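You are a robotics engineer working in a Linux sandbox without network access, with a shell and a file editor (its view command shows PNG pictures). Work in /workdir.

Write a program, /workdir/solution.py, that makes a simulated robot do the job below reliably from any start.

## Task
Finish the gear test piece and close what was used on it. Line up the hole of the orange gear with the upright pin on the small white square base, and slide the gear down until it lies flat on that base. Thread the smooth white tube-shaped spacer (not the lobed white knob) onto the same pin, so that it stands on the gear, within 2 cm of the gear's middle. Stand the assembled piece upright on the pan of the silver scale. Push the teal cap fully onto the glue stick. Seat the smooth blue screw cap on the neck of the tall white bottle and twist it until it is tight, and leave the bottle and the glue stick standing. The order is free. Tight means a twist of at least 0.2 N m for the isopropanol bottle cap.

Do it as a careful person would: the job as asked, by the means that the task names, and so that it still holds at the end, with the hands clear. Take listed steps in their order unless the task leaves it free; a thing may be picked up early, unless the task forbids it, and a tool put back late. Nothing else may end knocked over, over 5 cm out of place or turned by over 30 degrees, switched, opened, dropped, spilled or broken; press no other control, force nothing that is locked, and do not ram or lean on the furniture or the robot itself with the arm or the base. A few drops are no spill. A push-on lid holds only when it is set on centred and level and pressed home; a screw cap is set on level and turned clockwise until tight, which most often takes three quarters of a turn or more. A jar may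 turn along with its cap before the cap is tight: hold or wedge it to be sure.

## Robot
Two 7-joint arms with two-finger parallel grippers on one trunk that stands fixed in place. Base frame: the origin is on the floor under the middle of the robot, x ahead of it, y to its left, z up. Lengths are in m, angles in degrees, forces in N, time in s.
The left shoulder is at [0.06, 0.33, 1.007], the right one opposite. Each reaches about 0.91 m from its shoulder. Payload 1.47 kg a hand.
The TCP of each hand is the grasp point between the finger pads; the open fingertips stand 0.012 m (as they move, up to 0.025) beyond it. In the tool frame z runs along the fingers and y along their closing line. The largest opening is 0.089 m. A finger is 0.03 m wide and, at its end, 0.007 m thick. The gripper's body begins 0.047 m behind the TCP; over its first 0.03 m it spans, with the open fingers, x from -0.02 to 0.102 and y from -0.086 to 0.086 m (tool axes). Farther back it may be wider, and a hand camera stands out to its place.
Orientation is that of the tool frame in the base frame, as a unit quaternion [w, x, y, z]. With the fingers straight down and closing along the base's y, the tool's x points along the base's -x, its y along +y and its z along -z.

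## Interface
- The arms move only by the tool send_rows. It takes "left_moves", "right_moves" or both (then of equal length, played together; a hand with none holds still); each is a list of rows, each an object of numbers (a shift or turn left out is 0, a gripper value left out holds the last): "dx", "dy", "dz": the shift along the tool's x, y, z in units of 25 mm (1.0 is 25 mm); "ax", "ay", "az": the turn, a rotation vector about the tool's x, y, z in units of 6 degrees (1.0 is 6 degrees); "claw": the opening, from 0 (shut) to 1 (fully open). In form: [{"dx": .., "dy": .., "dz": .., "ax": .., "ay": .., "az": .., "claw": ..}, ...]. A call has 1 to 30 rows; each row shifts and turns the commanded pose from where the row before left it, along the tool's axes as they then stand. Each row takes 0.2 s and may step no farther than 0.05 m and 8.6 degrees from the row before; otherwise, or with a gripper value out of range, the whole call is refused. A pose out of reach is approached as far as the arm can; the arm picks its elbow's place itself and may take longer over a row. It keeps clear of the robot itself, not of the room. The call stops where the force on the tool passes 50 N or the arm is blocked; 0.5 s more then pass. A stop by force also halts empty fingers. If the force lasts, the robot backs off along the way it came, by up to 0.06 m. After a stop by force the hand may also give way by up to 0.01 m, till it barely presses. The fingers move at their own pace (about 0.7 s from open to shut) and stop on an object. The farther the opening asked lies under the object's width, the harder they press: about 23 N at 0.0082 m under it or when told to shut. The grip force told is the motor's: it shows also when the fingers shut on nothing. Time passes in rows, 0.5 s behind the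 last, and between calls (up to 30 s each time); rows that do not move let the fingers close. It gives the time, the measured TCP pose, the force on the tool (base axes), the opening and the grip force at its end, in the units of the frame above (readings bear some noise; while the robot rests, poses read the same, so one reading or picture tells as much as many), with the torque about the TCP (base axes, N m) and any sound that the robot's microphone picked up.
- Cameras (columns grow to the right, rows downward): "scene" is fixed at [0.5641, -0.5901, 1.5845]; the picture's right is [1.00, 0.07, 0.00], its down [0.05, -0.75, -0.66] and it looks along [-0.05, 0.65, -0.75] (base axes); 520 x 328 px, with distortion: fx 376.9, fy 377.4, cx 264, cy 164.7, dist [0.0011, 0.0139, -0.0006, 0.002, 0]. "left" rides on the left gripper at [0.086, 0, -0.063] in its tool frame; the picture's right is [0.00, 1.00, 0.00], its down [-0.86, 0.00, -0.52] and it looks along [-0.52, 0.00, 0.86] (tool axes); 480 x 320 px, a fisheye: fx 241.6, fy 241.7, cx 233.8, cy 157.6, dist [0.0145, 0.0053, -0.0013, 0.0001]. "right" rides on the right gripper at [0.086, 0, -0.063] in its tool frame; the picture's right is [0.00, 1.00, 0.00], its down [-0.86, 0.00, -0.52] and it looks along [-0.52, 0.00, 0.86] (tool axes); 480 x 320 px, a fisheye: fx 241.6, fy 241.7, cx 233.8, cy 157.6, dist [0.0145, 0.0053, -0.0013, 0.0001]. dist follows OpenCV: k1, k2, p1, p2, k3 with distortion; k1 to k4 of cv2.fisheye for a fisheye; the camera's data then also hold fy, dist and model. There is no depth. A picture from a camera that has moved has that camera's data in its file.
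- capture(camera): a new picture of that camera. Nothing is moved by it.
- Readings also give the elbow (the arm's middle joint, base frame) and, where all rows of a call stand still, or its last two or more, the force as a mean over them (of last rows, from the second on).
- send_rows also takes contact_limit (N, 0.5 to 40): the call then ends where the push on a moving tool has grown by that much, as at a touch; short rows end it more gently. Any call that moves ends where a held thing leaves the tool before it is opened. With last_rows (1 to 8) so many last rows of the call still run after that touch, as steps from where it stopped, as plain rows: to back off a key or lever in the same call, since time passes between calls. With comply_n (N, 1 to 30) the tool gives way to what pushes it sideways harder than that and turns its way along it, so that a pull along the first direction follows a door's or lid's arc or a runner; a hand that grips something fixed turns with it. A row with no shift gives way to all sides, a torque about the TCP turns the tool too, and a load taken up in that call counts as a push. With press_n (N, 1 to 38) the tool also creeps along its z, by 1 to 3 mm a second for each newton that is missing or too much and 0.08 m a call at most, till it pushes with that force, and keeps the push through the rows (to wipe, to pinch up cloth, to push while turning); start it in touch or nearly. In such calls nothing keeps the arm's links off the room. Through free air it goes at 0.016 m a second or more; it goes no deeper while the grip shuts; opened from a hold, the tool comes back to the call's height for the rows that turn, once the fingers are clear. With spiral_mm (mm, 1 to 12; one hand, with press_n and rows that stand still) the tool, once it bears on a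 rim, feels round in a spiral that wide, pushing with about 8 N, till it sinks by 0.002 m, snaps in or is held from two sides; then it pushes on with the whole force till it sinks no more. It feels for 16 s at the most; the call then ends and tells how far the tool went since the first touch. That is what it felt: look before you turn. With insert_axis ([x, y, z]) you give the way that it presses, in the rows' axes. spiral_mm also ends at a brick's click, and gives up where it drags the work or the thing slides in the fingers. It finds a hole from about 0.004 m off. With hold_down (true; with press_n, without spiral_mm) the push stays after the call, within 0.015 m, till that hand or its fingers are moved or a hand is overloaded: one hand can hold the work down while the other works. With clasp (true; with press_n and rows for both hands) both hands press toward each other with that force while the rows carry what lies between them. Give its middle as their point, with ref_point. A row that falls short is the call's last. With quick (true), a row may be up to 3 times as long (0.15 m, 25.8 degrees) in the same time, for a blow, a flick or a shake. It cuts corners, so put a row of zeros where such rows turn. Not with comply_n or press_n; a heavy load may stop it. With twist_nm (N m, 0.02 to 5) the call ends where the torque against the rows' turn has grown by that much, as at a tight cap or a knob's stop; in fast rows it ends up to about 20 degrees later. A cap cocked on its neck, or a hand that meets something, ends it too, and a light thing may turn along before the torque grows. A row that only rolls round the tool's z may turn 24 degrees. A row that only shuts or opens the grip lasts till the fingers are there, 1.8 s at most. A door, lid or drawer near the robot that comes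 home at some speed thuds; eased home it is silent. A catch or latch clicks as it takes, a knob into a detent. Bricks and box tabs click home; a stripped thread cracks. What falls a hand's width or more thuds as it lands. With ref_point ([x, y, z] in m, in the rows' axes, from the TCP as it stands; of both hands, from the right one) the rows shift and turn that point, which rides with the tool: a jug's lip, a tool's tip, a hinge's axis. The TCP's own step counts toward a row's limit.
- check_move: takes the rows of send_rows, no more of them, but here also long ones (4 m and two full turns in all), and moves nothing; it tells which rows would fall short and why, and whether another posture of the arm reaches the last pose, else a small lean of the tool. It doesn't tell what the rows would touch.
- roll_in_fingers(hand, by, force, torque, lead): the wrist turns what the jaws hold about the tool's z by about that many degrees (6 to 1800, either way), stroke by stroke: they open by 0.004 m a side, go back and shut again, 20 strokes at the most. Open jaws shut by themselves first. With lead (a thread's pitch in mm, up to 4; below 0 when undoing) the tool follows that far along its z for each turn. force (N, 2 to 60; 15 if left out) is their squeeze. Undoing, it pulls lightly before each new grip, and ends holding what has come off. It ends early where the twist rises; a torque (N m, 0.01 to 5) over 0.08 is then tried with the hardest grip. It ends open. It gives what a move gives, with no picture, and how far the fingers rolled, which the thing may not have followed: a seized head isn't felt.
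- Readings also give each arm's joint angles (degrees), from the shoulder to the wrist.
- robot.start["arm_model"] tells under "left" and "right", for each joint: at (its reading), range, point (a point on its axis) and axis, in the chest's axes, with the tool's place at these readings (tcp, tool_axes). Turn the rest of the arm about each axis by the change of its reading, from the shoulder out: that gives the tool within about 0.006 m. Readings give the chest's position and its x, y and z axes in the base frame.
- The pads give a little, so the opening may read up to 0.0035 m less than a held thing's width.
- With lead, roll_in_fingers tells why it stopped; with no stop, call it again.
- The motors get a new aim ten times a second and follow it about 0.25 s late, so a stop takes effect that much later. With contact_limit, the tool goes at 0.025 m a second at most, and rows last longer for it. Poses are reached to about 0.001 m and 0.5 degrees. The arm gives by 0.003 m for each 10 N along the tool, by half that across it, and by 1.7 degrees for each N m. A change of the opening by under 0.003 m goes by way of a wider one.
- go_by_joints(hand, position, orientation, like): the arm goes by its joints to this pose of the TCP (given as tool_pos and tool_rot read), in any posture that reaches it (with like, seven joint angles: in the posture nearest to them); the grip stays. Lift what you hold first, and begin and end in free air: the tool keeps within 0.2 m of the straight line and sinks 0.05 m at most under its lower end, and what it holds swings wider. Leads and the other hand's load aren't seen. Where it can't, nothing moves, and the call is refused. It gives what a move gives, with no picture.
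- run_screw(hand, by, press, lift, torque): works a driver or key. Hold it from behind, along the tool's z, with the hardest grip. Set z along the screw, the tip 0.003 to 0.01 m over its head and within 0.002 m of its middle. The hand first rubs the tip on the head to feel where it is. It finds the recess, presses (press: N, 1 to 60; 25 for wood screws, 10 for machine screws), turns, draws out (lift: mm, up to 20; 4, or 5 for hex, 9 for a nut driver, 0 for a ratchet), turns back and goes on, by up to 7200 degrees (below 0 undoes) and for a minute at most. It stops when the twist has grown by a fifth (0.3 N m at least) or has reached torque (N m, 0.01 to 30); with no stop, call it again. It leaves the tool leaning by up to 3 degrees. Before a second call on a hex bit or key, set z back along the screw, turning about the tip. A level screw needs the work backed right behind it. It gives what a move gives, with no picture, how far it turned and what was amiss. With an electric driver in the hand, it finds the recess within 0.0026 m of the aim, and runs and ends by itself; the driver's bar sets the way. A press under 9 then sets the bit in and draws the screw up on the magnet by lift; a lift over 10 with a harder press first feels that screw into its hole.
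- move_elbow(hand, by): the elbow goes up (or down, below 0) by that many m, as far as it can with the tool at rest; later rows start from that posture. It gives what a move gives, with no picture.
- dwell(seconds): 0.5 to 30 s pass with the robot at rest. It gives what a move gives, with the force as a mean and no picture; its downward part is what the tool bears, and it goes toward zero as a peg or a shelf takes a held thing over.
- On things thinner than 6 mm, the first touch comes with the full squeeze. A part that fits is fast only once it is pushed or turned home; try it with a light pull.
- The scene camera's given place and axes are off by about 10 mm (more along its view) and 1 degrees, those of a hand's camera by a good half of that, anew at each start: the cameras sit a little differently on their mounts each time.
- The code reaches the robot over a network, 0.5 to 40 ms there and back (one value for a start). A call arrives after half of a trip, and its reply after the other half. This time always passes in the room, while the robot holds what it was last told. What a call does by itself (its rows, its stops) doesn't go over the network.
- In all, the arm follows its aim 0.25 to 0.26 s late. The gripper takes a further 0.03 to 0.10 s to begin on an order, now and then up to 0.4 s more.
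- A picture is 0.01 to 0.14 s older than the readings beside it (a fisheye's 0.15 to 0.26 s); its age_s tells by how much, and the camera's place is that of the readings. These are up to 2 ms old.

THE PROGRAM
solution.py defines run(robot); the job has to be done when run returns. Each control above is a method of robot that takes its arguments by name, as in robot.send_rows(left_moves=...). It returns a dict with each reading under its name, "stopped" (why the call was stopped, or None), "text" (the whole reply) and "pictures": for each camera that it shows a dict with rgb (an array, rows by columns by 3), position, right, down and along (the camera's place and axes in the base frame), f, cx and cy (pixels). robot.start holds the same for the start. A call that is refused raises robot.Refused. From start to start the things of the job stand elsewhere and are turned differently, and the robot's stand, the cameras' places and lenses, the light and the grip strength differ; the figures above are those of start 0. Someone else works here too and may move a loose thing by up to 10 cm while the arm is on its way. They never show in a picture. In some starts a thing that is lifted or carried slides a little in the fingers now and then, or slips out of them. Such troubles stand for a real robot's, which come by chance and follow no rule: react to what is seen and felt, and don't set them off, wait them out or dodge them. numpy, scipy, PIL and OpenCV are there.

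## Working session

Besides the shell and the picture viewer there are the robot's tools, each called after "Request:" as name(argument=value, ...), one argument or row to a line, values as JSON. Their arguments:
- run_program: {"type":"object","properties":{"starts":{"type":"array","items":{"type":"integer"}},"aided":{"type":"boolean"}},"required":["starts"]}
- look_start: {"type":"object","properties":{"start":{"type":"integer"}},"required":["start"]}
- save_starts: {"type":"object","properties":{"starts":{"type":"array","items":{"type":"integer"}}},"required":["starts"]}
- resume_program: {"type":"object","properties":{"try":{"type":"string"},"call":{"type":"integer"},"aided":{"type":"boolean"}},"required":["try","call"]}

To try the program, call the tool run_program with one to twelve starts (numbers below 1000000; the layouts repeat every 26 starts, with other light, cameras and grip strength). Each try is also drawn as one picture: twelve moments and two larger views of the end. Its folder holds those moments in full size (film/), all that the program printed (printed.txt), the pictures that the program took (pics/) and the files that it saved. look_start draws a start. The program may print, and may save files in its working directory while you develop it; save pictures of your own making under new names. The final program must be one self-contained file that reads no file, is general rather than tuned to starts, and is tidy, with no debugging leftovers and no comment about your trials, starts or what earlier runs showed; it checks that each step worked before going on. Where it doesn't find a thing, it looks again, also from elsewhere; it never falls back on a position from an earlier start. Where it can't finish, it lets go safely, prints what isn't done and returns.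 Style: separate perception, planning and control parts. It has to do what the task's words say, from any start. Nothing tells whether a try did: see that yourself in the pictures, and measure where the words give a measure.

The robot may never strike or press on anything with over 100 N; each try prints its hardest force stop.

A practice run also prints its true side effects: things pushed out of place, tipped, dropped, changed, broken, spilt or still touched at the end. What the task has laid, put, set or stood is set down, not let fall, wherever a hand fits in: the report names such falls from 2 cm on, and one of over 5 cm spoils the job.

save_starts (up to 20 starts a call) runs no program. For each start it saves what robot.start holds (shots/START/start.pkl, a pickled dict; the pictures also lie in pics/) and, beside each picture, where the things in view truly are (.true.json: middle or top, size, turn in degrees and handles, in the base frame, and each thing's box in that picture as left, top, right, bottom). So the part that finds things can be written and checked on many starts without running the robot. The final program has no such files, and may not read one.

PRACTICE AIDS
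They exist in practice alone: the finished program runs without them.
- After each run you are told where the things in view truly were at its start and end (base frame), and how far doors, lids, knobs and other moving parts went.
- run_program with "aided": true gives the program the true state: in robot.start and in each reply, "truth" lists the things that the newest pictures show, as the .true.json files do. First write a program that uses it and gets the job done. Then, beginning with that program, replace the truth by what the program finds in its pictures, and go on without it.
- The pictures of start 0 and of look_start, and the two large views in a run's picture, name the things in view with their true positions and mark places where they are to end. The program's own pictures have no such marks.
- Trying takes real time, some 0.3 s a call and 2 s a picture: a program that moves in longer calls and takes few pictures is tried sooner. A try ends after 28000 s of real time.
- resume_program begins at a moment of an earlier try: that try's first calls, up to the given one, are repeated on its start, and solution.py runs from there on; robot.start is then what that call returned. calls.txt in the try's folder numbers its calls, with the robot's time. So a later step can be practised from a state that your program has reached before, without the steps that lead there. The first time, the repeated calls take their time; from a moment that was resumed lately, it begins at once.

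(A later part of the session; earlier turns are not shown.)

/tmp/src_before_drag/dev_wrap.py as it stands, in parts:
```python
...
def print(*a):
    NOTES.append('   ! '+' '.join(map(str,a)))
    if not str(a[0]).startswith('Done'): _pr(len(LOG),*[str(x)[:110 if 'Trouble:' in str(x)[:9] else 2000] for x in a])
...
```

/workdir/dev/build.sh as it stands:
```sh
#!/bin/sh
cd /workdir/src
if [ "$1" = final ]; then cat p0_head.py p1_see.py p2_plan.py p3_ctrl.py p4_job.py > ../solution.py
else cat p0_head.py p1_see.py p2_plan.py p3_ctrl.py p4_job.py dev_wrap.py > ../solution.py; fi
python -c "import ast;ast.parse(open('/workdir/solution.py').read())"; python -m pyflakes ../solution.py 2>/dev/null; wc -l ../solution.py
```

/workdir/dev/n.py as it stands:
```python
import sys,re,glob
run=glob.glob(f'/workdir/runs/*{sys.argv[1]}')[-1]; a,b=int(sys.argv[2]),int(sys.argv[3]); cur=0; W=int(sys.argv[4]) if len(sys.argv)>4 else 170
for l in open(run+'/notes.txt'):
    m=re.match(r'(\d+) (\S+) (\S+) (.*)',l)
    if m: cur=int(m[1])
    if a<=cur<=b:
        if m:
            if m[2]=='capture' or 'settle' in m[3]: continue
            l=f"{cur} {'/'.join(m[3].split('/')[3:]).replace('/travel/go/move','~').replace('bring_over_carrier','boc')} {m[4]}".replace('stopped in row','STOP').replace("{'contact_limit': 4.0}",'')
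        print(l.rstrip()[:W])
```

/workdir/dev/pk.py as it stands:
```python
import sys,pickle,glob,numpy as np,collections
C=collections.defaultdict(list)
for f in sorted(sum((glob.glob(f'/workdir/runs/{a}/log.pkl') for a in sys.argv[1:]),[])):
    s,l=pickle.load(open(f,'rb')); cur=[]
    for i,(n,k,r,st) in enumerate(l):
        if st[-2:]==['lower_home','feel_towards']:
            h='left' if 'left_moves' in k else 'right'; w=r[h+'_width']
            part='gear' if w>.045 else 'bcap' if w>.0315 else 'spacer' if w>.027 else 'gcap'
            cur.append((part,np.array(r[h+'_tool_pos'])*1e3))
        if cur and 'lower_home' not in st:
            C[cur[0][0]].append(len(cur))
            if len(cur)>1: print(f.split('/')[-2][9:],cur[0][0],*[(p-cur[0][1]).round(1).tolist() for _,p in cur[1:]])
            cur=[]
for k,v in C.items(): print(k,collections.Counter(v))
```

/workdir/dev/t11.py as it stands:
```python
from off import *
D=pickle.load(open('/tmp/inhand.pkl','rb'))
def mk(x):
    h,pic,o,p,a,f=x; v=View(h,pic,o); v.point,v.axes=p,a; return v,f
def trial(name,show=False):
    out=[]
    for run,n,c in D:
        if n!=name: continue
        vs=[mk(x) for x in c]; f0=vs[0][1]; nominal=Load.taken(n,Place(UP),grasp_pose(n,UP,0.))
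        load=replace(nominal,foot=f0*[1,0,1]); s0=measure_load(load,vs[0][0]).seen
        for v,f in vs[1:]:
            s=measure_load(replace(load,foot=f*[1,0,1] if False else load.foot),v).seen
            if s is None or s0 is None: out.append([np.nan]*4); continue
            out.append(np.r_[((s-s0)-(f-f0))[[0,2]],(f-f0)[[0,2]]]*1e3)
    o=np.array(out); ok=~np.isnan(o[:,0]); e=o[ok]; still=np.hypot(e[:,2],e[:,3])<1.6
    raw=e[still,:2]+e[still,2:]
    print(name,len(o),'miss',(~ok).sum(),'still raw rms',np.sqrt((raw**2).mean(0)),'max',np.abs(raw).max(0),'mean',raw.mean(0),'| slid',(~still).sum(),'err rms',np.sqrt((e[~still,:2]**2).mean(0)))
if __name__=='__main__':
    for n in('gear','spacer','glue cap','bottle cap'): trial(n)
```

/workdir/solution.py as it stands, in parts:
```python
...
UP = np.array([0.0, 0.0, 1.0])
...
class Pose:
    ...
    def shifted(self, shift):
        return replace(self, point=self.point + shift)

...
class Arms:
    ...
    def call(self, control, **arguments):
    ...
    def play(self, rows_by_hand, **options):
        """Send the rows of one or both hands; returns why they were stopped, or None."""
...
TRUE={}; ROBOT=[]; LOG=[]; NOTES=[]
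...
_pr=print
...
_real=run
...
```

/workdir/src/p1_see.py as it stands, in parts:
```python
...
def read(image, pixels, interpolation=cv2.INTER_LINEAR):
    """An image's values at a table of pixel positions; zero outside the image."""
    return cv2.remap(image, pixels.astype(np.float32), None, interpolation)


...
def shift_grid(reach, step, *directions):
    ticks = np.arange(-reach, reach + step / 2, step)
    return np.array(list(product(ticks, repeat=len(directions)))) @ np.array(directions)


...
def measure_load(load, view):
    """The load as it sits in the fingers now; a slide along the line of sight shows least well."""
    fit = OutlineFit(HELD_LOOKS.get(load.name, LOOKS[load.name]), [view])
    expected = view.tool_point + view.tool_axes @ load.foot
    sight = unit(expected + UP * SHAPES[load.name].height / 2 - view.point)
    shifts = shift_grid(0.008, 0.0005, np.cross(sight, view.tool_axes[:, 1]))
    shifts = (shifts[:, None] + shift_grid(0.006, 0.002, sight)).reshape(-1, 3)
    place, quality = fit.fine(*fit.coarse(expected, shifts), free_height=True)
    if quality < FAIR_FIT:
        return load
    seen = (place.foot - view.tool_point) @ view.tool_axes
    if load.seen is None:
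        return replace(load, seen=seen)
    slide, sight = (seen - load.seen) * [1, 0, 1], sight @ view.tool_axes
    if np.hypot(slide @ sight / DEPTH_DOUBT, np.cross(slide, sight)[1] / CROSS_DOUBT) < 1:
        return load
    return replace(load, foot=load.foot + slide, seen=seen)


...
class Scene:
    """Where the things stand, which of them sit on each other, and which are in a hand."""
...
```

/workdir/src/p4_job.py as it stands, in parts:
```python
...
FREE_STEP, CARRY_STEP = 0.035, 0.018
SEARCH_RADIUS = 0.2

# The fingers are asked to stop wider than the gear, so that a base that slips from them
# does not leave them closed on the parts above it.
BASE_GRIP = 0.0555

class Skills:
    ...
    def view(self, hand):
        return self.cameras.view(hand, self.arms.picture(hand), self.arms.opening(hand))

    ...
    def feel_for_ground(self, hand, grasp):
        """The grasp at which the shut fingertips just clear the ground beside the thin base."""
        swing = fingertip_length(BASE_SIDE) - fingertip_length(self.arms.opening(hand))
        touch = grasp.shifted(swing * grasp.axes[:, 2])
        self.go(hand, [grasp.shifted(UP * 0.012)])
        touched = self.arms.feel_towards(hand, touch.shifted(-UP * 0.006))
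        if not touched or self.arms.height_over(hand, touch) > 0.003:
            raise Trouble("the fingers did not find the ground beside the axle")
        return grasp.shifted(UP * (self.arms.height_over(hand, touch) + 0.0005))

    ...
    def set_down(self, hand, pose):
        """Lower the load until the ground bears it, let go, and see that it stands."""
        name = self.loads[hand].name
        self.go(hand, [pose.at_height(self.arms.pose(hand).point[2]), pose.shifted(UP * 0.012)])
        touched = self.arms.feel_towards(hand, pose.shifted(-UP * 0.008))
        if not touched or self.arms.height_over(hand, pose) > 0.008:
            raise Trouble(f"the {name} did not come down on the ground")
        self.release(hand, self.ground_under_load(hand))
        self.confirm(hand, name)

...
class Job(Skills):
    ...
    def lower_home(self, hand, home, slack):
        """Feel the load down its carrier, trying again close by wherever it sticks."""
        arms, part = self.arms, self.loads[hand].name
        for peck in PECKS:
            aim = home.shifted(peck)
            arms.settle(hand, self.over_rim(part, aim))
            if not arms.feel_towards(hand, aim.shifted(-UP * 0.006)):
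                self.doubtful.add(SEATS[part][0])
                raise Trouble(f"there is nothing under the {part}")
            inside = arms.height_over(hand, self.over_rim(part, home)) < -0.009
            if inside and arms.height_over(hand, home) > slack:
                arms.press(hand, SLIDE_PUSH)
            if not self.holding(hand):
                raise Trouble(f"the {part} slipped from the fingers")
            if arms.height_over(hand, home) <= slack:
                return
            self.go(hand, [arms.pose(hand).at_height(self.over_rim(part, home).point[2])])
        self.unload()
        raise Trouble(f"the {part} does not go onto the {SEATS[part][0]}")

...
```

```bash
cd /workdir/dev; python n.py 023_start1009 104 122 190; OMP_NUM_THREADS=1 python pk.py '023_*' | cut -c1-220; grep -h "in hand.*later" ../runs/023_*/notes.txt | awk '{print}' | python -c "
import sys,re,numpy as np
R=[]
for l in sys.stdin:
    m=re.findall(r'\[([^\]]*)\]',l)
    if len(m)==2: R.append([float(x) for x in m[0].split()])
    else: print(l)
R=np.array(R); print(len(R),np.percentile(np.abs(R[:,0]),[50,95,100]))"
```

```text
104 fetch/relocate/pick/approach~  | l t131.0 [0.5596, 0.2754, 0.8599] F[-0.5, 0.1, -0.2] Tz0.03 w0.0783 j7 20.3
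   # measure axle 1 q 1.00 [599.7 285.1 761.1] [ 0.09 -0.03]
107 fetch/relocate/pick/grip/go/move  | l t133.5 [0.5967, 0.2874, 0.8367] F[0.5, 0.0, -0.4] Tz0.02 w0.0783 j7 18.5
   # measure axle 1 q 0.83 [599.9 284.9 761.1] [ 0.14 -0.19]
110 fetch/relocate/pick/grip/feel_for_ground/go/move  | l t135.9 [0.599, 0.2874, 0.7948] F[0.3, -0.4, 0.2] Tz0.0 w0.0783 j7 18.3
111 fetch/relocate/pick/grip/feel_for_ground/feel_towards  | l t138.2 [0.6004, 0.2851, 0.7762] F[-1.0, -0.2, 2.0] Tz-0.01 w0.0783 j7 18.5
   ! Trouble: the fingers did not find the ground beside the axle
112 fetch/relocate/pick/set_opening  | l t139.0 [0.6004, 0.2851, 0.7762] F[-0.3, -0.7, 2.5] Tz-0.01 w0.0783 j7 18.5
113 fetch/relocate/pick/approach~  | l t141.3 [0.5598, 0.2747, 0.8587] F[0.8, 0.4, -0.7] Tz-0.01 w0.0783 j7 20.5
   # measure axle 1 q 0.99 [600.  285.1 761.1] [0.25 0.03]
116 fetch/relocate/pick/grip/go/move  | l t143.8 [0.5985, 0.2861, 0.8397] F[-0.2, 1.0, -0.2] Tz-0.01 w0.0783 j7 18.6
   # measure axle 1 q 0.78 [599.9 285.2 761.1] [-0.09  0.06]
119 fetch/relocate/pick/grip/feel_for_ground/go/move  | l t146.2 [0.5979, 0.287, 0.7966] F[0.4, 0.0, 0.9] Tz0.02 w0.0783 j7 18.8
120 fetch/relocate/pick/grip/feel_for_ground/feel_towards  | l t148.4 [0.5999, 0.2852, 0.7764] F[0.6, -0.3, 0.8] Tz0.0 w0.0783 j7 18.8  STOP 9 (left hand): the force on the tool changed by a
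1002 gcap [1.0, 0.6, -10.3]
1002 bcap [0.2, 0.3, -9.1]
1004 bcap [1.7, 1.5, 0.2] [0.9, 2.1, -9.3]
1005 gcap [1.0, -0.7, -0.1] [0.1, 0.2, -10.4]
1008 gcap [0.2, -0.1, 0.4] [0.2, 1.3, -10.1]
1009 gear [3.0, 0.5, 0.5] [0.4, 1.6, -36.2]
1009 gcap [1.6, 0.9, -10.6]
1011 gcap [1.2, 0.0, 0.0] [-0.1, 1.4, 0.1] [-1.5, -0.4, 0.2] [0.3, -1.7, 7.2] [1.0, 1.7, 0.3] [-1.4, -0.3, 7.0] [-1.9, -1.1, 6.5] [0.8, -0.8, -0.1]
1011 bcap [-0.4, -1.2, -9.5]
1012 bcap [1.5, -0.5, -0.1] [-0.4, 1.0, -0.3] [-0.8, 0.2, -9.5]
gear Counter({1: 11, 3: 1})
spacer Counter({1: 12})
gcap Counter({1: 7, 2: 2, 3: 2, 9: 1})
bcap Counter({1: 8, 2: 2, 3: 1, 4: 1})
96 [0.25   0.8725 1.28  ]
```

```bash
cd /workdir/dev; grep -n "cap_glue_stick" ../runs/023_start1011/notes.txt | sed -n '1p;$p' | cut -c1-30; python n.py 023_start1011 150 215 150 | grep -v "go/move" | sed 's/Tz.*STOP/STOP/; s/(left hand.*//; s/Tz.*//' | head -50
```

```text
114:117 send_rows run/attempt/
205:208 capture run/attempt/ca
152 lower_home/feel_towards  | l t194.0 [0.5535, 0.1793, 0.8732] F[0.4, -0.2, 0.1] STOP 7 
153 lower_home/press {'press_n': 5.0} | l t196.7 [0.5537, 0.1793, 0.873] F[0.6, -0.1, 4.3] 
160 lower_home/feel_towards  | l t203.8 [0.5522, 0.1807, 0.8733] F[-0.5, 0.0, 0.9] STOP 6 
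161 lower_home/press {'press_n': 5.0} | l t206.6 [0.5534, 0.1791, 0.8731] F[0.0, 1.6, 5.6] 
168 lower_home/feel_towards  | l t213.7 [0.5508, 0.1789, 0.8734] F[0.1, 0.6, 1.3] STOP 6 
169 lower_home/press {'press_n': 5.0} | l t216.4 [0.5514, 0.1784, 0.8727] F[-0.2, 0.6, 4.9] 
176 lower_home/feel_towards  | l t223.3 [0.5526, 0.1776, 0.8804] F[-0.2, 0.2, 1.1] STOP 5 
182 lower_home/feel_towards  | l t229.8 [0.5533, 0.181, 0.8735] F[-0.5, 0.1, 0.8] STOP 7 
183 lower_home/press {'press_n': 5.0} | l t232.5 [0.5535, 0.181, 0.8733] F[0.3, -0.9, 5.0] 
190 lower_home/feel_towards  | l t239.4 [0.5509, 0.179, 0.8802] F[0.0, -0.6, 0.4] STOP 5 
193 lower_home/feel_towards  | l t242.6 [0.5504, 0.1782, 0.8797] F[-0.9, 0.5, -0.7] STOP 5 
200 lower_home/feel_towards  | l t249.9 [0.5531, 0.1785, 0.8731] F[0.4, -0.2, 1.5] STOP 7 
201 lower_home/press {'press_n': 5.0} | l t252.6 [0.5537, 0.1781, 0.8628] F[-1.3, 0.5, 5.5] 
202 press {'press_n': 5.0} | l t255.3 [0.5537, 0.1781, 0.8628] F[-1.2, 1.3, 4.9] 
203 press {'press_n': 11.0} | l t258.0 [0.5546, 0.178, 0.8616] F[-2.5, 0.3, 11.7] 
204 leave_seated/release/set_opening  | l t259.3 [0.5544, 0.1781, 0.8616] F[-0.3, -0.5, -0.5] 
205 leave_seated/release/rise  | l t260.4 [0.5537, 0.1793, 0.8822] F[-0.9, 0.2, -0.4] 
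206 leave_seated/confirm  | l t261.5 [0.5178, 0.1925, 0.9159] F[-0.2, -0.4, -0.2] 
   # measure glue cap 1 q 0.94 [553.9 178.7 827.4] [ 3.17 -1.73]
   ! Done: the cap on the glue stick
209 boc/fetch/pick/park~  | l t266.6 [0.3109, 0.548, 1.1101] F[-0.7, 0.3, 0.0] 
210 boc/fetch/pick/set_opening  | r t267.5 [0.312, -0.5525, 1.1068] F[0.5, -0.2, -0.5] 
211 boc/fetch/pick/approach~  | r t271.6 [0.4623, -0.2082, 0.8298] F[-0.4, -0.6, 0.5] 
   # measure bottle cap 1 q 0.93 [ 499.7 -200.6  759.4] [ 0.22 -0.94]
```

```bash
cd /workdir && python - <<'E'
def sub(f,a,b,n=1):
    s=open(f).read(); assert s.count(a)>=1,(f,a); open(f,'w').write(s.replace(a,b,n))
sub('src/p1_see.py','''    shifts = shift_grid(0.008, 0.0005, np.cross(sight, view.tool_axes[:, 1]))
    shifts = (shifts[:, None] + shift_grid(0.006, 0.002, sight)).reshape(-1, 3)
''','''    shifts = shift_grid(0.0182, 0.0007, view.tool_axes[:, 2])
    shifts = (shifts[:, None] + shift_grid(0.0045, 0.0015, view.tool_axes[:, 0])).reshape(-1, 3)
''')
f='src/p4_job.py'
sub(f,'touch.shifted(-UP * 0.006)','touch.shifted(-UP * OVERSHOOT)')
sub(f,'aim.shifted(-UP * 0.006)','aim.shifted(-UP * OVERSHOOT)')
sub(f,'pose.shifted(-UP * 0.008)','pose.shifted(-UP * OVERSHOOT)')
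sub(f,'SEARCH_RADIUS = 0.2\n','SEARCH_RADIUS = 0.2\n\n# A move that is to end at a touch aims this far beyond it.\nOVERSHOOT = 0.01\n')
E
cd dev; OMP_NUM_THREADS=1 python t11.py; cd ../runs; for f in 01[78]_*/notes.txt 02[03]_*/notes.txt; do python - $f <<'E'
import sys,re,numpy as np
k=0
for l in open(sys.argv[1]):
    if 'in hand' in l:
        k=0 if 'first' in l else k+1
        m=re.findall(r'\[([^\]]*)\]',l)
        if len(m)==2 and k and abs(float(m[1].split()[2]))>2 and abs(float(m[0].split()[2]))>1.5: print(sys.argv[1][9:-10],k,l.strip()[10:],end=' | ')
E
done; echo
cd /workdir; cat > /tmp/inj.py <<'E'

# ---- development only: let the spacer go in mid-carry and see how it lands
_go=Skills.go
def _go2(self,hand,route):
    load=self.loads[hand]
    if load and load.name=='spacer' and len(route)>2:
        rng=np.random.default_rng(int(self.start['pictures']['left']['rgb'].sum()))
        rows=self.arms.rows(hand,route,CARRY_STEP); k=int(rng.integers(6,min(len(rows),22))); rows=rows[:k+4]; rows[k]['claw']=.5
        self.arms.play({hand:rows}); self.arms.call('dwell',seconds=2); self.arms.call('capture',camera='scene'); self.view(hand)
        t=TRUE['spacer']; _pr('row',k,t['centre'],t.get('tilt'),t['foot_top_z']); raise SystemError
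    _go(self,hand,route)
Skills.go=_go2
_seated=Scene.seated
Scene.seated=lambda s,p: True if p=='gear' and _sys._getframe(1).f_code.co_name=='finish_piece' else _seated(s,p)
def _main(r):
    try: _real(r)
    except SystemError: pass
E
dev/build.sh; cat /tmp/inj.py >> solution.py
```

```text
gear 64 miss 0 still raw rms [0.35 0.28] max [1.01 0.81] mean [ 0.09 -0.11] | slid 2 err rms [1.62 0.62]
spacer 56 miss 0 still raw rms [0.43 0.38] max [0.97 0.74] mean [-0.05  0.04] | slid 2 err rms [1.72 0.23]
glue cap 64 miss 0 still raw rms [0.38 0.37] max [1.21 1.17] mean [-0.14  0.08] | slid 3 err rms [0.72 0.2 ]
bottle cap 68 miss 0 still raw rms [0.41 0.51] max [1.38 1.63] mean [-0.14  0.11] | slid 9 err rms [0.43 0.51]
124 1 bottle cap later [-0.53  0.15 -4.08] true [ 0.13  0.86 -4.07] | 200 2 glue cap later [ 0.59  0.07 -1.8 ] true [-0.42  0.92 -2.47] | 201 1 bottle cap later [-0.44  0.15 -2.17] true [ 0.88  0.4  -3.57] | 202 1 bottle cap later [ 0.53 -0.02  3.87] true [1.53 0.52 4.98] | 206 1 bottle cap later [-0.03 -0.07 -3.08] true [ 0.37  0.22 -2.71] | 1002 1 glue cap later [-0.25 -0.17 12.98] true [-1.03 -1.09 13.06] | 1003 1 bottle cap later [ 0.07 -0.04 -4.34] true [ 0.88 -0.5  -4.25] | 1010 1 bottle cap later [-0.22 -0.06  6.25] true [-0.47 -0.69  6.18] | 
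1730 ../solution.py
```

Request:
run_program(
  starts=[1013,1014,1015,1016,1017,1018,1019,1020,1021,1022],
  aided=true,
)

```text
start 1013: the program ran to its end; ended at 97 s after 65 calls; force stops 0; side effects: bin spacer white tipped; bin spacer white was dropped, not set down; picture: runs/024_start1013/film.png
truly, at the start (base frame, m): printed gear middle [0.414, -0.057, 0.768], turned 134.0 degrees; test axle foot top [0.49, 0.09, 0.767], turned 7.0 degrees; printed spacer middle [0.508, -0.151, 0.772], turned -19.0 degrees; printed test axle middle [0.49, 0.09, 0.782], turned 7.0 degrees; kitchen scale pan top [0.708, -0.1, 0.778], turned -90.0 degrees; glue stick middle [0.323, 0.285, 0.803], turned 1.0 degrees; isopropanol bottle middle [0.365, -0.158, 0.851], turned 69.0 degrees; isopropanol bottle cap middle [0.45, -0.2, 0.768], turned -90.0 degrees; glue stick cap middle [0.4, 0.28, 0.774], turned -90.0 degrees
truly, at the end (base frame, m): printed gear middle [0.414, -0.057, 0.768], turned 134.0 degrees; test axle foot top [0.49, 0.09, 0.767], turned 7.0 degrees; printed spacer middle [0.455, -0.172, 0.772], turned -79.0 degrees; printed test axle middle [0.49, 0.09, 0.782], turned 7.0 degrees; kitchen scale pan top [0.708, -0.1, 0.778], turned -90.0 degrees; glue stick middle [0.323, 0.285, 0.803], turned 1.0 degrees; isopropanol bottle middle [0.365, -0.158, 0.851], turned 69.0 degrees; isopropanol bottle cap middle [0.45, -0.203, 0.768], turned -90.0 degrees; kitchen scale tare button middle [0.604, -0.155, 0.779], slid to -0.0 (shut 0.0, open 0.002); printed knob middle [0.61, -0.23, 0.772], turned 12.0 degrees; kitchen scale middle [0.69, -0.1, 0.769], turned -90.0 degrees; sponge middle [0.6, 0.19, 0.776]; slipped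 failed print middle [0.71, 0.112, 0.774], turned -90.0 degrees; cleaning cloth middle [0.665, -0.385, 0.763], its own corners [[0.584, -0.314, 0.761], [0.583, -0.32, 0.763], [0.587, -0.319, 0.764], [0.591, -0.316, 0.766]], 27% lying open; scrap tray middle [0.75, 0.13, 0.777], turned 0.0 degrees; glue stick cap middle [0.4, 0.28, 0.774], turned -90.0 degrees
truly, parts that move: kitchen scale tare button slides from 0 (shut) to 2 (open) mm: -0 at the start, -0 to -0 on the way, -0 at the end
40 measure spacer 1 q 0.00 [ 515.7 -152.3  760.2] [ 6.29 -1.18]
46 Trouble: the right hand cannot get at the spacer
row 19 [0.455, -0.172, 0.772] 180 [0.76, 0.785]

start 1014: the program ran to its end; ended at 77 s after 53 calls; force stops 0; side effects: bin spacer white tipped; bin spacer white was dropped, not set down; picture: runs/024_start1014/film.png
truly, at the start (base frame, m): printed gear middle [0.572, 0.132, 0.768], turned 91.0 degrees; test axle foot top [0.624, -0.076, 0.767], turned -74.0 degrees; printed spacer middle [0.447, 0.176, 0.772], turned 162.0 degrees; printed test axle middle [0.624, -0.076, 0.782], turned -74.0 degrees; kitchen scale pan top [0.808, -0.1, 0.778], turned -90.0 degrees; glue stick middle [0.413, 0.102, 0.803], turned 135.0 degrees; isopropanol bottle middle [0.587, -0.285, 0.851], turned 164.0 degrees; glue stick cap middle [0.5, 0.28, 0.774], turned -90.0 degrees
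truly, at the end (base frame, m): printed gear middle [0.572, 0.132, 0.768], turned 91.0 degrees; test axle foot top [0.624, -0.076, 0.767], turned -74.0 degrees; printed spacer middle [0.502, 0.033, 0.774], turned 165.0 degrees; printed test axle middle [0.624, -0.076, 0.782], turned -74.0 degrees; kitchen scale pan top [0.808, -0.1, 0.778], turned -90.0 degrees; glue stick middle [0.413, 0.102, 0.803], turned 135.0 degrees; isopropanol bottle middle [0.587, -0.285, 0.851], turned 164.0 degrees; isopropanol bottle cap middle [0.55, -0.2, 0.768], turned -90.0 degrees; kitchen scale tare button middle [0.704, -0.155, 0.779], slid to -0.0 (shut 0.0, open 0.002); sponge middle [0.7, 0.19, 0.776]; kitchen scale middle [0.79, -0.1, 0.769], turned -90.0 degrees; glue stick cap middle [0.5, 0.28, 0.774], turned -90.0 degrees; slipped failed print middle [0.81, 0.112, 0.774], turned -90.0 degrees; printed knob middle [0.71, -0.23, 0.772], turned 12.0 degrees; scrap tray middle [0.85, 0.13, 0.777], turned 0.0 degrees; peeled brim middle [0.785, 0.235, 0.76], turned -162.0 degrees
truly, parts that move: kitchen scale tare button slides from 0 (shut) to 2 (open) mm: -0 at the start, -0 to -0 on the way, -0 at the end
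row 12 [0.502, 0.033, 0.774] 90 [0.754, 0.795]

start 1015: the program ran to its end; ended at 95 s after 69 calls; force stops 0; side effects: bin spacer white was dropped, not set down; picture: runs/024_start1015/film.png
truly, at the start (base frame, m): printed gear middle [0.515, 0.195, 0.768], turned -104.0 degrees; test axle foot top [0.578, -0.022, 0.767], turned 98.0 degrees; printed spacer middle [0.372, -0.197, 0.772], turned 132.0 degrees; printed test axle middle [0.578, -0.022, 0.782], turned 98.0 degrees; kitchen scale pan top [0.758, -0.1, 0.778], turned -90.0 degrees; glue stick middle [0.414, 0.387, 0.803], turned -96.0 degrees; isopropanol bottle middle [0.454, 0.068, 0.851], turned 177.0 degrees; glue stick cap middle [0.45, 0.28, 0.774], turned -90.0 degrees; sponge middle [0.65, 0.19, 0.776]; usb stick middle [0.625, 0.34, 0.764], turned -70.0 degrees; isopropanol bottle cap middle [0.5, -0.2, 0.768], turned -90.0 degrees
truly, at the end (base frame, m): printed gear middle [0.515, 0.195, 0.768], turned -104.0 degrees; test axle foot top [0.578, -0.022, 0.767], turned 98.0 degrees; printed spacer middle [0.429, -0.197, 0.772], turned 123.0 degrees; printed test axle middle [0.578, -0.022, 0.782], turned 98.0 degrees; kitchen scale pan top [0.758, -0.1, 0.778], turned -90.0 degrees; glue stick middle [0.414, 0.387, 0.803], turned -96.0 degrees; isopropanol bottle middle [0.454, 0.068, 0.851], turned 177.0 degrees; isopropanol bottle cap middle [0.5, -0.2, 0.768], turned -90.0 degrees; kitchen scale tare button middle [0.654, -0.155, 0.779], slid to -0.0 (shut 0.0, open 0.002); printed knob middle [0.66, -0.23, 0.772], turned 12.0 degrees; kitchen scale middle [0.74, -0.1, 0.769], turned -90.0 degrees; cleaning cloth middle [0.715, -0.385, 0.763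], its own corners [[0.634, -0.314, 0.761], [0.633, -0.32, 0.763], [0.637, -0.319, 0.764], [0.641, -0.316, 0.766]], 27% lying open; sponge middle [0.65, 0.19, 0.776]; slipped failed print middle [0.76, 0.112, 0.774], turned -90.0 degrees; glue stick cap middle [0.45, 0.28, 0.774], turned -90.0 degrees; scrap tray middle [0.8, 0.13, 0.777], turned 0.0 degrees
truly, parts that move: kitchen scale tare button slides from 0 (shut) to 2 (open) mm: -0 at the start, -0 to -0 on the way, -0 at the end
43 measure spacer 1 q 0.09 [ 370.  -200.   760.1] [-1.72 -1.61]
43 Trouble: the spacer is not where it should be
row 9 [0.429, -0.197, 0.772] 0 [0.76, 0.785]

start 1016: the program ran to its end; ended at 78 s after 55 calls; force stops 0; side effects: bin spacer white tipped; bin spacer white was dropped, not set down; picture: runs/024_start1016/film.png
truly, at the start (base frame, m): printed gear middle [0.42, 0.335, 0.768], turned 47.0 degrees; test axle foot top [0.517, 0.055, 0.767], turned -71.0 degrees; printed spacer middle [0.475, 0.171, 0.772], turned 0.0 degrees; printed test axle middle [0.517, 0.055, 0.782], turned -71.0 degrees; kitchen scale pan top [0.758, -0.15, 0.778], turned -90.0 degrees; glue stick middle [0.557, 0.437, 0.803], turned -30.0 degrees; isopropanol bottle middle [0.516, -0.122, 0.851], turned -15.0 degrees; glue stick cap middle [0.45, 0.23, 0.774], turned -90.0 degrees; usb stick middle [0.625, 0.29, 0.764], turned -70.0 degrees; sponge middle [0.65, 0.14, 0.776]; sanding block middle [0.635, 0.47, 0.775], turned -95.0 degrees
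truly, at the end (base frame, m): printed gear middle [0.42, 0.335, 0.768], turned 47.0 degrees; test axle foot top [0.517, 0.055, 0.767], turned -71.0 degrees; printed spacer middle [0.522, 0.164, 0.774], turned -73.0 degrees; printed test axle middle [0.517, 0.055, 0.782], turned -71.0 degrees; kitchen scale pan top [0.758, -0.15, 0.778], turned -90.0 degrees; glue stick middle [0.557, 0.437, 0.803], turned -30.0 degrees; isopropanol bottle middle [0.516, -0.122, 0.851], turned -15.0 degrees; glue stick cap middle [0.45, 0.23, 0.774], turned -90.0 degrees; sponge middle [0.65, 0.14, 0.776]; usb stick middle [0.625, 0.29, 0.764], turned -70.0 degrees; peeled brim middle [0.735, 0.185, 0.76], turned -162.0 degrees; slipped failed print middle [0.76, 0.062, 0.774], turned -90.0 degrees; scrap tray middle [0.8, 0.08, 0.777], turned 0.0 degrees; torn failed print middle [0.8, 0.098, 0.773], turned -78.0 degrees; kitchen scale tare button middle [0.654, -0.205, 0.779], slid to -0.0 (shut 0.0, open 0.002); isopropanol bottle cap middle [0.5, -0.25, 0.768], turned -90.0 degrees
truly, parts that move: kitchen scale tare button slides from 0 (shut) to 2 (open) mm: -0 at the start, -0 to -0 on the way, -0 at the end
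row 6 [0.522, 0.164, 0.774] 90 [0.756, 0.793]

start 1017: the program ran to its end; ended at 76 s after 52 calls; force stops 0; side effects: none; picture: runs/024_start1017/film.png
truly, at the start (base frame, m): printed gear middle [0.423, 0.166, 0.768], turned 164.0 degrees; test axle foot top [0.529, 0.194, 0.767], turned -167.0 degrees; printed spacer middle [0.487, 0.024, 0.772], turned -154.0 degrees; printed test axle middle [0.529, 0.194, 0.782], turned -167.0 degrees; kitchen scale pan top [0.808, -0.1, 0.778], turned -90.0 degrees; glue stick middle [0.615, 0.402, 0.803], turned 127.0 degrees; isopropanol bottle middle [0.606, 0.068, 0.851], turned -7.0 degrees; glue stick cap middle [0.5, 0.28, 0.774], turned -90.0 degrees; isopropanol bottle cap middle [0.55, -0.2, 0.768], turned -90.0 degrees
truly, at the end (base frame, m): printed gear middle [0.423, 0.166, 0.768], turned 164.0 degrees; test axle foot top [0.529, 0.194, 0.767], turned -167.0 degrees; printed spacer middle [0.478, 0.19, 0.772], turned -142.0 degrees; printed test axle middle [0.529, 0.194, 0.782], turned -167.0 degrees; kitchen scale pan top [0.808, -0.1, 0.778], turned -90.0 degrees; glue stick middle [0.615, 0.402, 0.803], turned 127.0 degrees; isopropanol bottle middle [0.606, 0.068, 0.851], turned -7.0 degrees; glue stick cap middle [0.5, 0.28, 0.774], turned -90.0 degrees; sponge middle [0.7, 0.19, 0.776]; usb stick middle [0.675, 0.34, 0.764], turned -70.0 degrees; peeled brim middle [0.785, 0.235, 0.76], turned -162.0 degrees; slipped failed print middle [0.81, 0.112, 0.774], turned -90.0 degrees; torn failed print middle [0.85, 0.148, 0.773], turned -78.0 degrees; sanding block middle [0.685, 0.52, 0.775], turned -95.0 degrees; scrap tray middle [0.85, 0.13, 0.777], turned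 0.0 degrees; part-used orange filament spool middle [0.83, 0.37, 0.792], turned -70.0 degrees
truly, parts that move: kitchen scale tare button slides from 0 (shut) to 2 (open) mm: -0 at the start, -0 to -0 on the way, -0 at the end
row 17 [0.478, 0.19, 0.772] 0 [0.76, 0.785]

start 1018: the program ran to its end; ended at 77 s after 53 calls; force stops 0; side effects: none; picture: runs/024_start1018/film.png
truly, at the start (base frame, m): printed gear middle [0.586, 0.338, 0.768], turned 48.0 degrees; test axle foot top [0.608, 0.24, 0.767], turned 79.0 degrees; printed spacer middle [0.453, -0.016, 0.772], turned -115.0 degrees; printed test axle middle [0.608, 0.24, 0.782], turned 79.0 degrees; kitchen scale pan top [0.808, -0.15, 0.778], turned -90.0 degrees; glue stick middle [0.421, 0.057, 0.803], turned 123.0 degrees; isopropanol bottle middle [0.584, -0.008, 0.851], turned 64.0 degrees; isopropanol bottle cap middle [0.55, -0.25, 0.768], turned -90.0 degrees; glue stick cap middle [0.5, 0.23, 0.774], turned -90.0 degrees
truly, at the end (base frame, m): printed gear middle [0.586, 0.338, 0.768], turned 48.0 degrees; test axle foot top [0.608, 0.24, 0.767], turned 79.0 degrees; printed spacer middle [0.46, 0.149, 0.772], turned -77.0 degrees; printed test axle middle [0.608, 0.24, 0.782], turned 79.0 degrees; kitchen scale pan top [0.808, -0.15, 0.778], turned -90.0 degrees; glue stick middle [0.421, 0.057, 0.803], turned 123.0 degrees; isopropanol bottle middle [0.584, -0.008, 0.851], turned 64.0 degrees; glue stick cap middle [0.5, 0.23, 0.774], turned -90.0 degrees; sponge middle [0.7, 0.14, 0.776]; usb stick middle [0.675, 0.29, 0.764], turned -70.0 degrees; peeled brim middle [0.785, 0.185, 0.76], turned -162.0 degrees; slipped failed print middle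 [0.81, 0.062, 0.774], turned -90.0 degrees; sanding block middle [0.685, 0.47, 0.775], turned -95.0 degrees; part-used orange filament spool middle [0.83, 0.32, 0.792], turned -70.0 degrees; torn failed print middle [0.85, 0.098, 0.773], turned -78.0 degrees; scrap tray middle [0.85, 0.08, 0.777], turned 0.0 degrees
truly, parts that move: kitchen scale tare button slides from 0 (shut) to 2 (open) mm: -0 at the start, -0 to -0 on the way, -0 at the end
row 15 [0.46, 0.149, 0.772] 0 [0.76, 0.785]

start 1019: the program ran to its end; ended at 96 s after 67 calls; force stops 0; side effects: bin spacer white was dropped, not set down; picture: runs/024_start1019/film.png
truly, at the start (base frame, m): printed gear middle [0.357, -0.059, 0.768], turned 46.0 degrees; test axle foot top [0.363, 0.187, 0.767], turned 150.0 degrees; printed spacer middle [0.336, 0.017, 0.772], turned 40.0 degrees; printed test axle middle [0.363, 0.187, 0.782], turned 150.0 degrees; kitchen scale pan top [0.708, -0.1, 0.778], turned -90.0 degrees; glue stick middle [0.443, 0.156, 0.803], turned -55.0 degrees; isopropanol bottle middle [0.384, -0.254, 0.851], turned -177.0 degrees; isopropanol bottle cap middle [0.45, -0.2, 0.768], turned -90.0 degrees; glue stick cap middle [0.4, 0.28, 0.774], turned -90.0 degrees; kitchen scale tare button middle [0.604, -0.155, 0.779], slid to -0.0 (shut 0.0, open 0.002); printed knob middle [0.61, -0.23, 0.772], turned 12.0 degrees
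truly, at the end (base frame, m): printed gear middle [0.357, -0.059, 0.768], turned 46.0 degrees; test axle foot top [0.363, 0.187, 0.767], turned 150.0 degrees; printed spacer middle [0.364, 0.126, 0.772], turned -2.0 degrees; printed test axle middle [0.363, 0.187, 0.782], turned 150.0 degrees; kitchen scale pan top [0.708, -0.1, 0.778], turned -90.0 degrees; glue stick middle [0.443, 0.156, 0.803], turned -55.0 degrees; isopropanol bottle middle [0.384, -0.254, 0.851], turned -177.0 degrees; glue stick cap middle [0.4, 0.28, 0.774], turned -90.0 degrees; sponge middle [0.6, 0.19, 0.776]; slipped failed print middle [0.71, 0.112, 0.774], turned -90.0 degrees; isopropanol bottle cap middle [0.45, -0.2, 0.768], turned -90.0 degrees; kitchen scale tare button middle [0.604, -0.155, 0.779], slid to -0.0 (shut 0.0, open 0.002); scrap tray middle [0.75, 0.13, 0.777], turned 0.0 degrees; kitchen scale middle [0.69, -0.1, 0.769], turned -90.0 degrees
truly, parts that move: kitchen scale tare button slides from 0 (shut) to 2 (open) mm: -0 at the start, -0 to -0 on the way, -0 at the end
40 measure spacer 1 q 0.02 [339.8  21.7 760. ] [4.28 6.26]
row 11 [0.364, 0.126, 0.772] 0 [0.76, 0.785]

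start 1020: the program ran to its end; ended at 80 s after 54 calls; force stops 0; side effects: bin spacer white was dropped, not set down; picture: runs/024_start1020/film.png
truly, at the start (base frame, m): printed gear middle [0.314, 0.218, 0.768], turned 77.0 degrees; test axle foot top [0.369, -0.002, 0.767], turned 164.0 degrees; printed spacer middle [0.375, -0.147, 0.772], turned -66.0 degrees; printed test axle middle [0.369, -0.002, 0.782], turned 164.0 degrees; kitchen scale pan top [0.708, -0.1, 0.778], turned -90.0 degrees; glue stick middle [0.465, 0.281, 0.803], turned 130.0 degrees; isopropanol bottle middle [0.505, 0.074, 0.851], turned 135.0 degrees; glue stick cap middle [0.4, 0.28, 0.774], turned -90.0 degrees; usb stick middle [0.575, 0.34, 0.764], turned -70.0 degrees; sponge middle [0.6, 0.19, 0.776]; isopropanol bottle cap middle [0.45, -0.2, 0.768], turned -90.0 degrees; kitchen scale tare button middle [0.604, -0.155, 0.779], slid to -0.0 (shut 0.0, open 0.002); peeled brim middle [0.685, 0.235, 0.76], turned -162.0 degrees; sanding block middle [0.585, 0.52, 0.775], turned -95.0 degrees
truly, at the end (base frame, m): printed gear middle [0.314, 0.218, 0.768], turned 77.0 degrees; test axle foot top [0.369, -0.002, 0.767], turned 163.0 degrees; printed spacer middle [0.339, -0.043, 0.772], turned -50.0 degrees; printed test axle middle [0.369, -0.002, 0.782], turned 163.0 degrees; kitchen scale pan top [0.708, -0.1, 0.778], turned -90.0 degrees; glue stick middle [0.465, 0.281, 0.803], turned 130.0 degrees; isopropanol bottle middle [0.505, 0.074, 0.851], turned 135.0 degrees; isopropanol bottle cap middle [0.45, -0.2, 0.768], turned -90.0 degrees; kitchen scale tare button middle [0.604, -0.155, 0.779], slid to -0.0 (shut 0.0, open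 0.002); glue stick cap middle [0.4, 0.28, 0.774], turned -90.0 degrees; printed knob middle [0.61, -0.23, 0.772], turned 12.0 degrees; sponge middle [0.6, 0.19, 0.776]; kitchen scale middle [0.69, -0.1, 0.769], turned -90.0 degrees; slipped failed print middle [0.71, 0.112, 0.774], turned -90.0 degrees; sanding block middle [0.585, 0.52, 0.775], turned -95.0 degrees; scrap tray middle [0.75, 0.13, 0.777], turned 0.0 degrees
truly, parts that move: kitchen scale tare button slides from 0 (shut) to 2 (open) mm: -0 at the start, -0 to -0 on the way, -0 at the end
row 13 [0.339, -0.043, 0.772] 0 [0.76, 0.785]

start 1021: the program ran to its end; ended at 80 s after 54 calls; force stops 0; side effects: none; picture: runs/024_start1021/film.png
truly, at the start (base frame, m): printed gear middle [0.497, 0.416, 0.768], turned 60.0 degrees; test axle foot top [0.503, 0.179, 0.767], turned 169.0 degrees; printed spacer middle [0.601, 0.244, 0.772], turned -96.0 degrees; printed test axle middle [0.503, 0.179, 0.782], turned 169.0 degrees; kitchen scale pan top [0.808, -0.05, 0.778], turned -90.0 degrees; glue stick middle [0.416, 0.241, 0.803], turned 43.0 degrees; isopropanol bottle middle [0.519, -0.059, 0.851], turned 49.0 degrees; glue stick cap middle [0.5, 0.33, 0.774], turned -90.0 degrees; isopropanol bottle cap middle [0.55, -0.15, 0.768], turned -90.0 degrees; usb stick middle [0.675, 0.39, 0.764], turned -70.0 degrees; sponge middle [0.7, 0.24, 0.776]
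truly, at the end (base frame, m): printed gear middle [0.497, 0.416, 0.768], turned 60.0 degrees; test axle foot top [0.503, 0.179, 0.767], turned 168.0 degrees; printed spacer middle [0.512, 0.199, 0.78], turned -77.0 degrees; printed test axle middle [0.503, 0.179, 0.782], turned 168.0 degrees; kitchen scale pan top [0.808, -0.05, 0.778], turned -90.0 degrees; glue stick middle [0.416, 0.241, 0.803], turned 43.0 degrees; isopropanol bottle middle [0.519, -0.059, 0.851], turned 49.0 degrees; glue stick cap middle [0.5, 0.33, 0.774], turned -90.0 degrees; sponge middle [0.7, 0.24, 0.776]; usb stick middle [0.675, 0.39, 0.764], turned -70.0 degrees; peeled brim middle [0.785, 0.285, 0.76], turned -162.0 degrees; slipped failed print middle [0.81, 0.162, 0.774], turned -90.0 degrees; isopropanol bottle cap middle [0.55, -0.15, 0.768], turned -90.0 degrees; kitchen scale tare button middle [0.704, -0.105, 0.779], slid to -0.0 (shut 0.0, open 0.002); scrap tray middle [0.85, 0.18, 0.777], turned 0.0 degrees; torn failed print middle [0.85, 0.198, 0.773], turned -78.0 degrees
truly, parts that move: kitchen scale tare button slides from 0 (shut) to 2 (open) mm: -0 at the start, -0 to -0 on the way, -0 at the end
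row 11 [0.512, 0.199, 0.78] 0 [0.768, 0.793]

start 1022: the program ran to its end; ended at 77 s after 54 calls; force stops 0; side effects: none; picture: runs/024_start1022/film.png
truly, at the start (base frame, m): printed gear middle [0.368, 0.149, 0.768], turned -73.0 degrees; test axle foot top [0.491, 0.086, 0.767], turned -77.0 degrees; printed spacer middle [0.594, -0.053, 0.772], turned 19.0 degrees; printed test axle middle [0.491, 0.086, 0.782], turned -77.0 degrees; kitchen scale pan top [0.758, -0.1, 0.778], turned -90.0 degrees; glue stick middle [0.516, 0.366, 0.803], turned 64.0 degrees; isopropanol bottle middle [0.397, -0.188, 0.851], turned -21.0 degrees; isopropanol bottle cap middle [0.5, -0.2, 0.768], turned -90.0 degrees; kitchen scale tare button middle [0.654, -0.155, 0.779], slid to -0.0 (shut 0.0, open 0.002); printed knob middle [0.66, -0.23, 0.772], turned 12.0 degrees; glue stick cap middle [0.45, 0.28, 0.774], turned -90.0 degrees; kitchen scale middle [0.74, -0.1, 0.769], turned -90.0 degrees
truly, at the end (base frame, m): printed gear middle [0.368, 0.149, 0.768], turned -73.0 degrees; test axle foot top [0.491, 0.086, 0.767], turned -77.0 degrees; printed spacer middle [0.517, 0.027, 0.772], turned 41.0 degrees; printed test axle middle [0.491, 0.086, 0.782], turned -77.0 degrees; kitchen scale pan top [0.758, -0.1, 0.778], turned -90.0 degrees; glue stick middle [0.516, 0.366, 0.803], turned 64.0 degrees; isopropanol bottle middle [0.397, -0.188, 0.851], turned -21.0 degrees; sponge middle [0.65, 0.19, 0.776]; glue stick cap middle [0.45, 0.28, 0.774], turned -90.0 degrees; isopropanol bottle cap middle [0.5, -0.2, 0.768], turned -90.0 degrees; kitchen scale tare button middle [0.654, -0.155, 0.779], slid to -0.0 (shut 0.0,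 open 0.002); slipped failed print middle [0.76, 0.112, 0.774], turned -90.0 degrees; kitchen scale middle [0.74, -0.1, 0.769], turned -90.0 degrees; peeled brim middle [0.735, 0.235, 0.76], turned -162.0 degrees; usb stick middle [0.625, 0.34, 0.764], turned -70.0 degrees; printed knob middle [0.66, -0.23, 0.772], turned 12.0 degrees
truly, parts that move: kitchen scale tare button slides from 0 (shut) to 2 (open) mm: -0 at the start, -0 to -0 on the way, -0 at the end
row 10 [0.517, 0.027, 0.772] 0 [0.76, 0.785]
```

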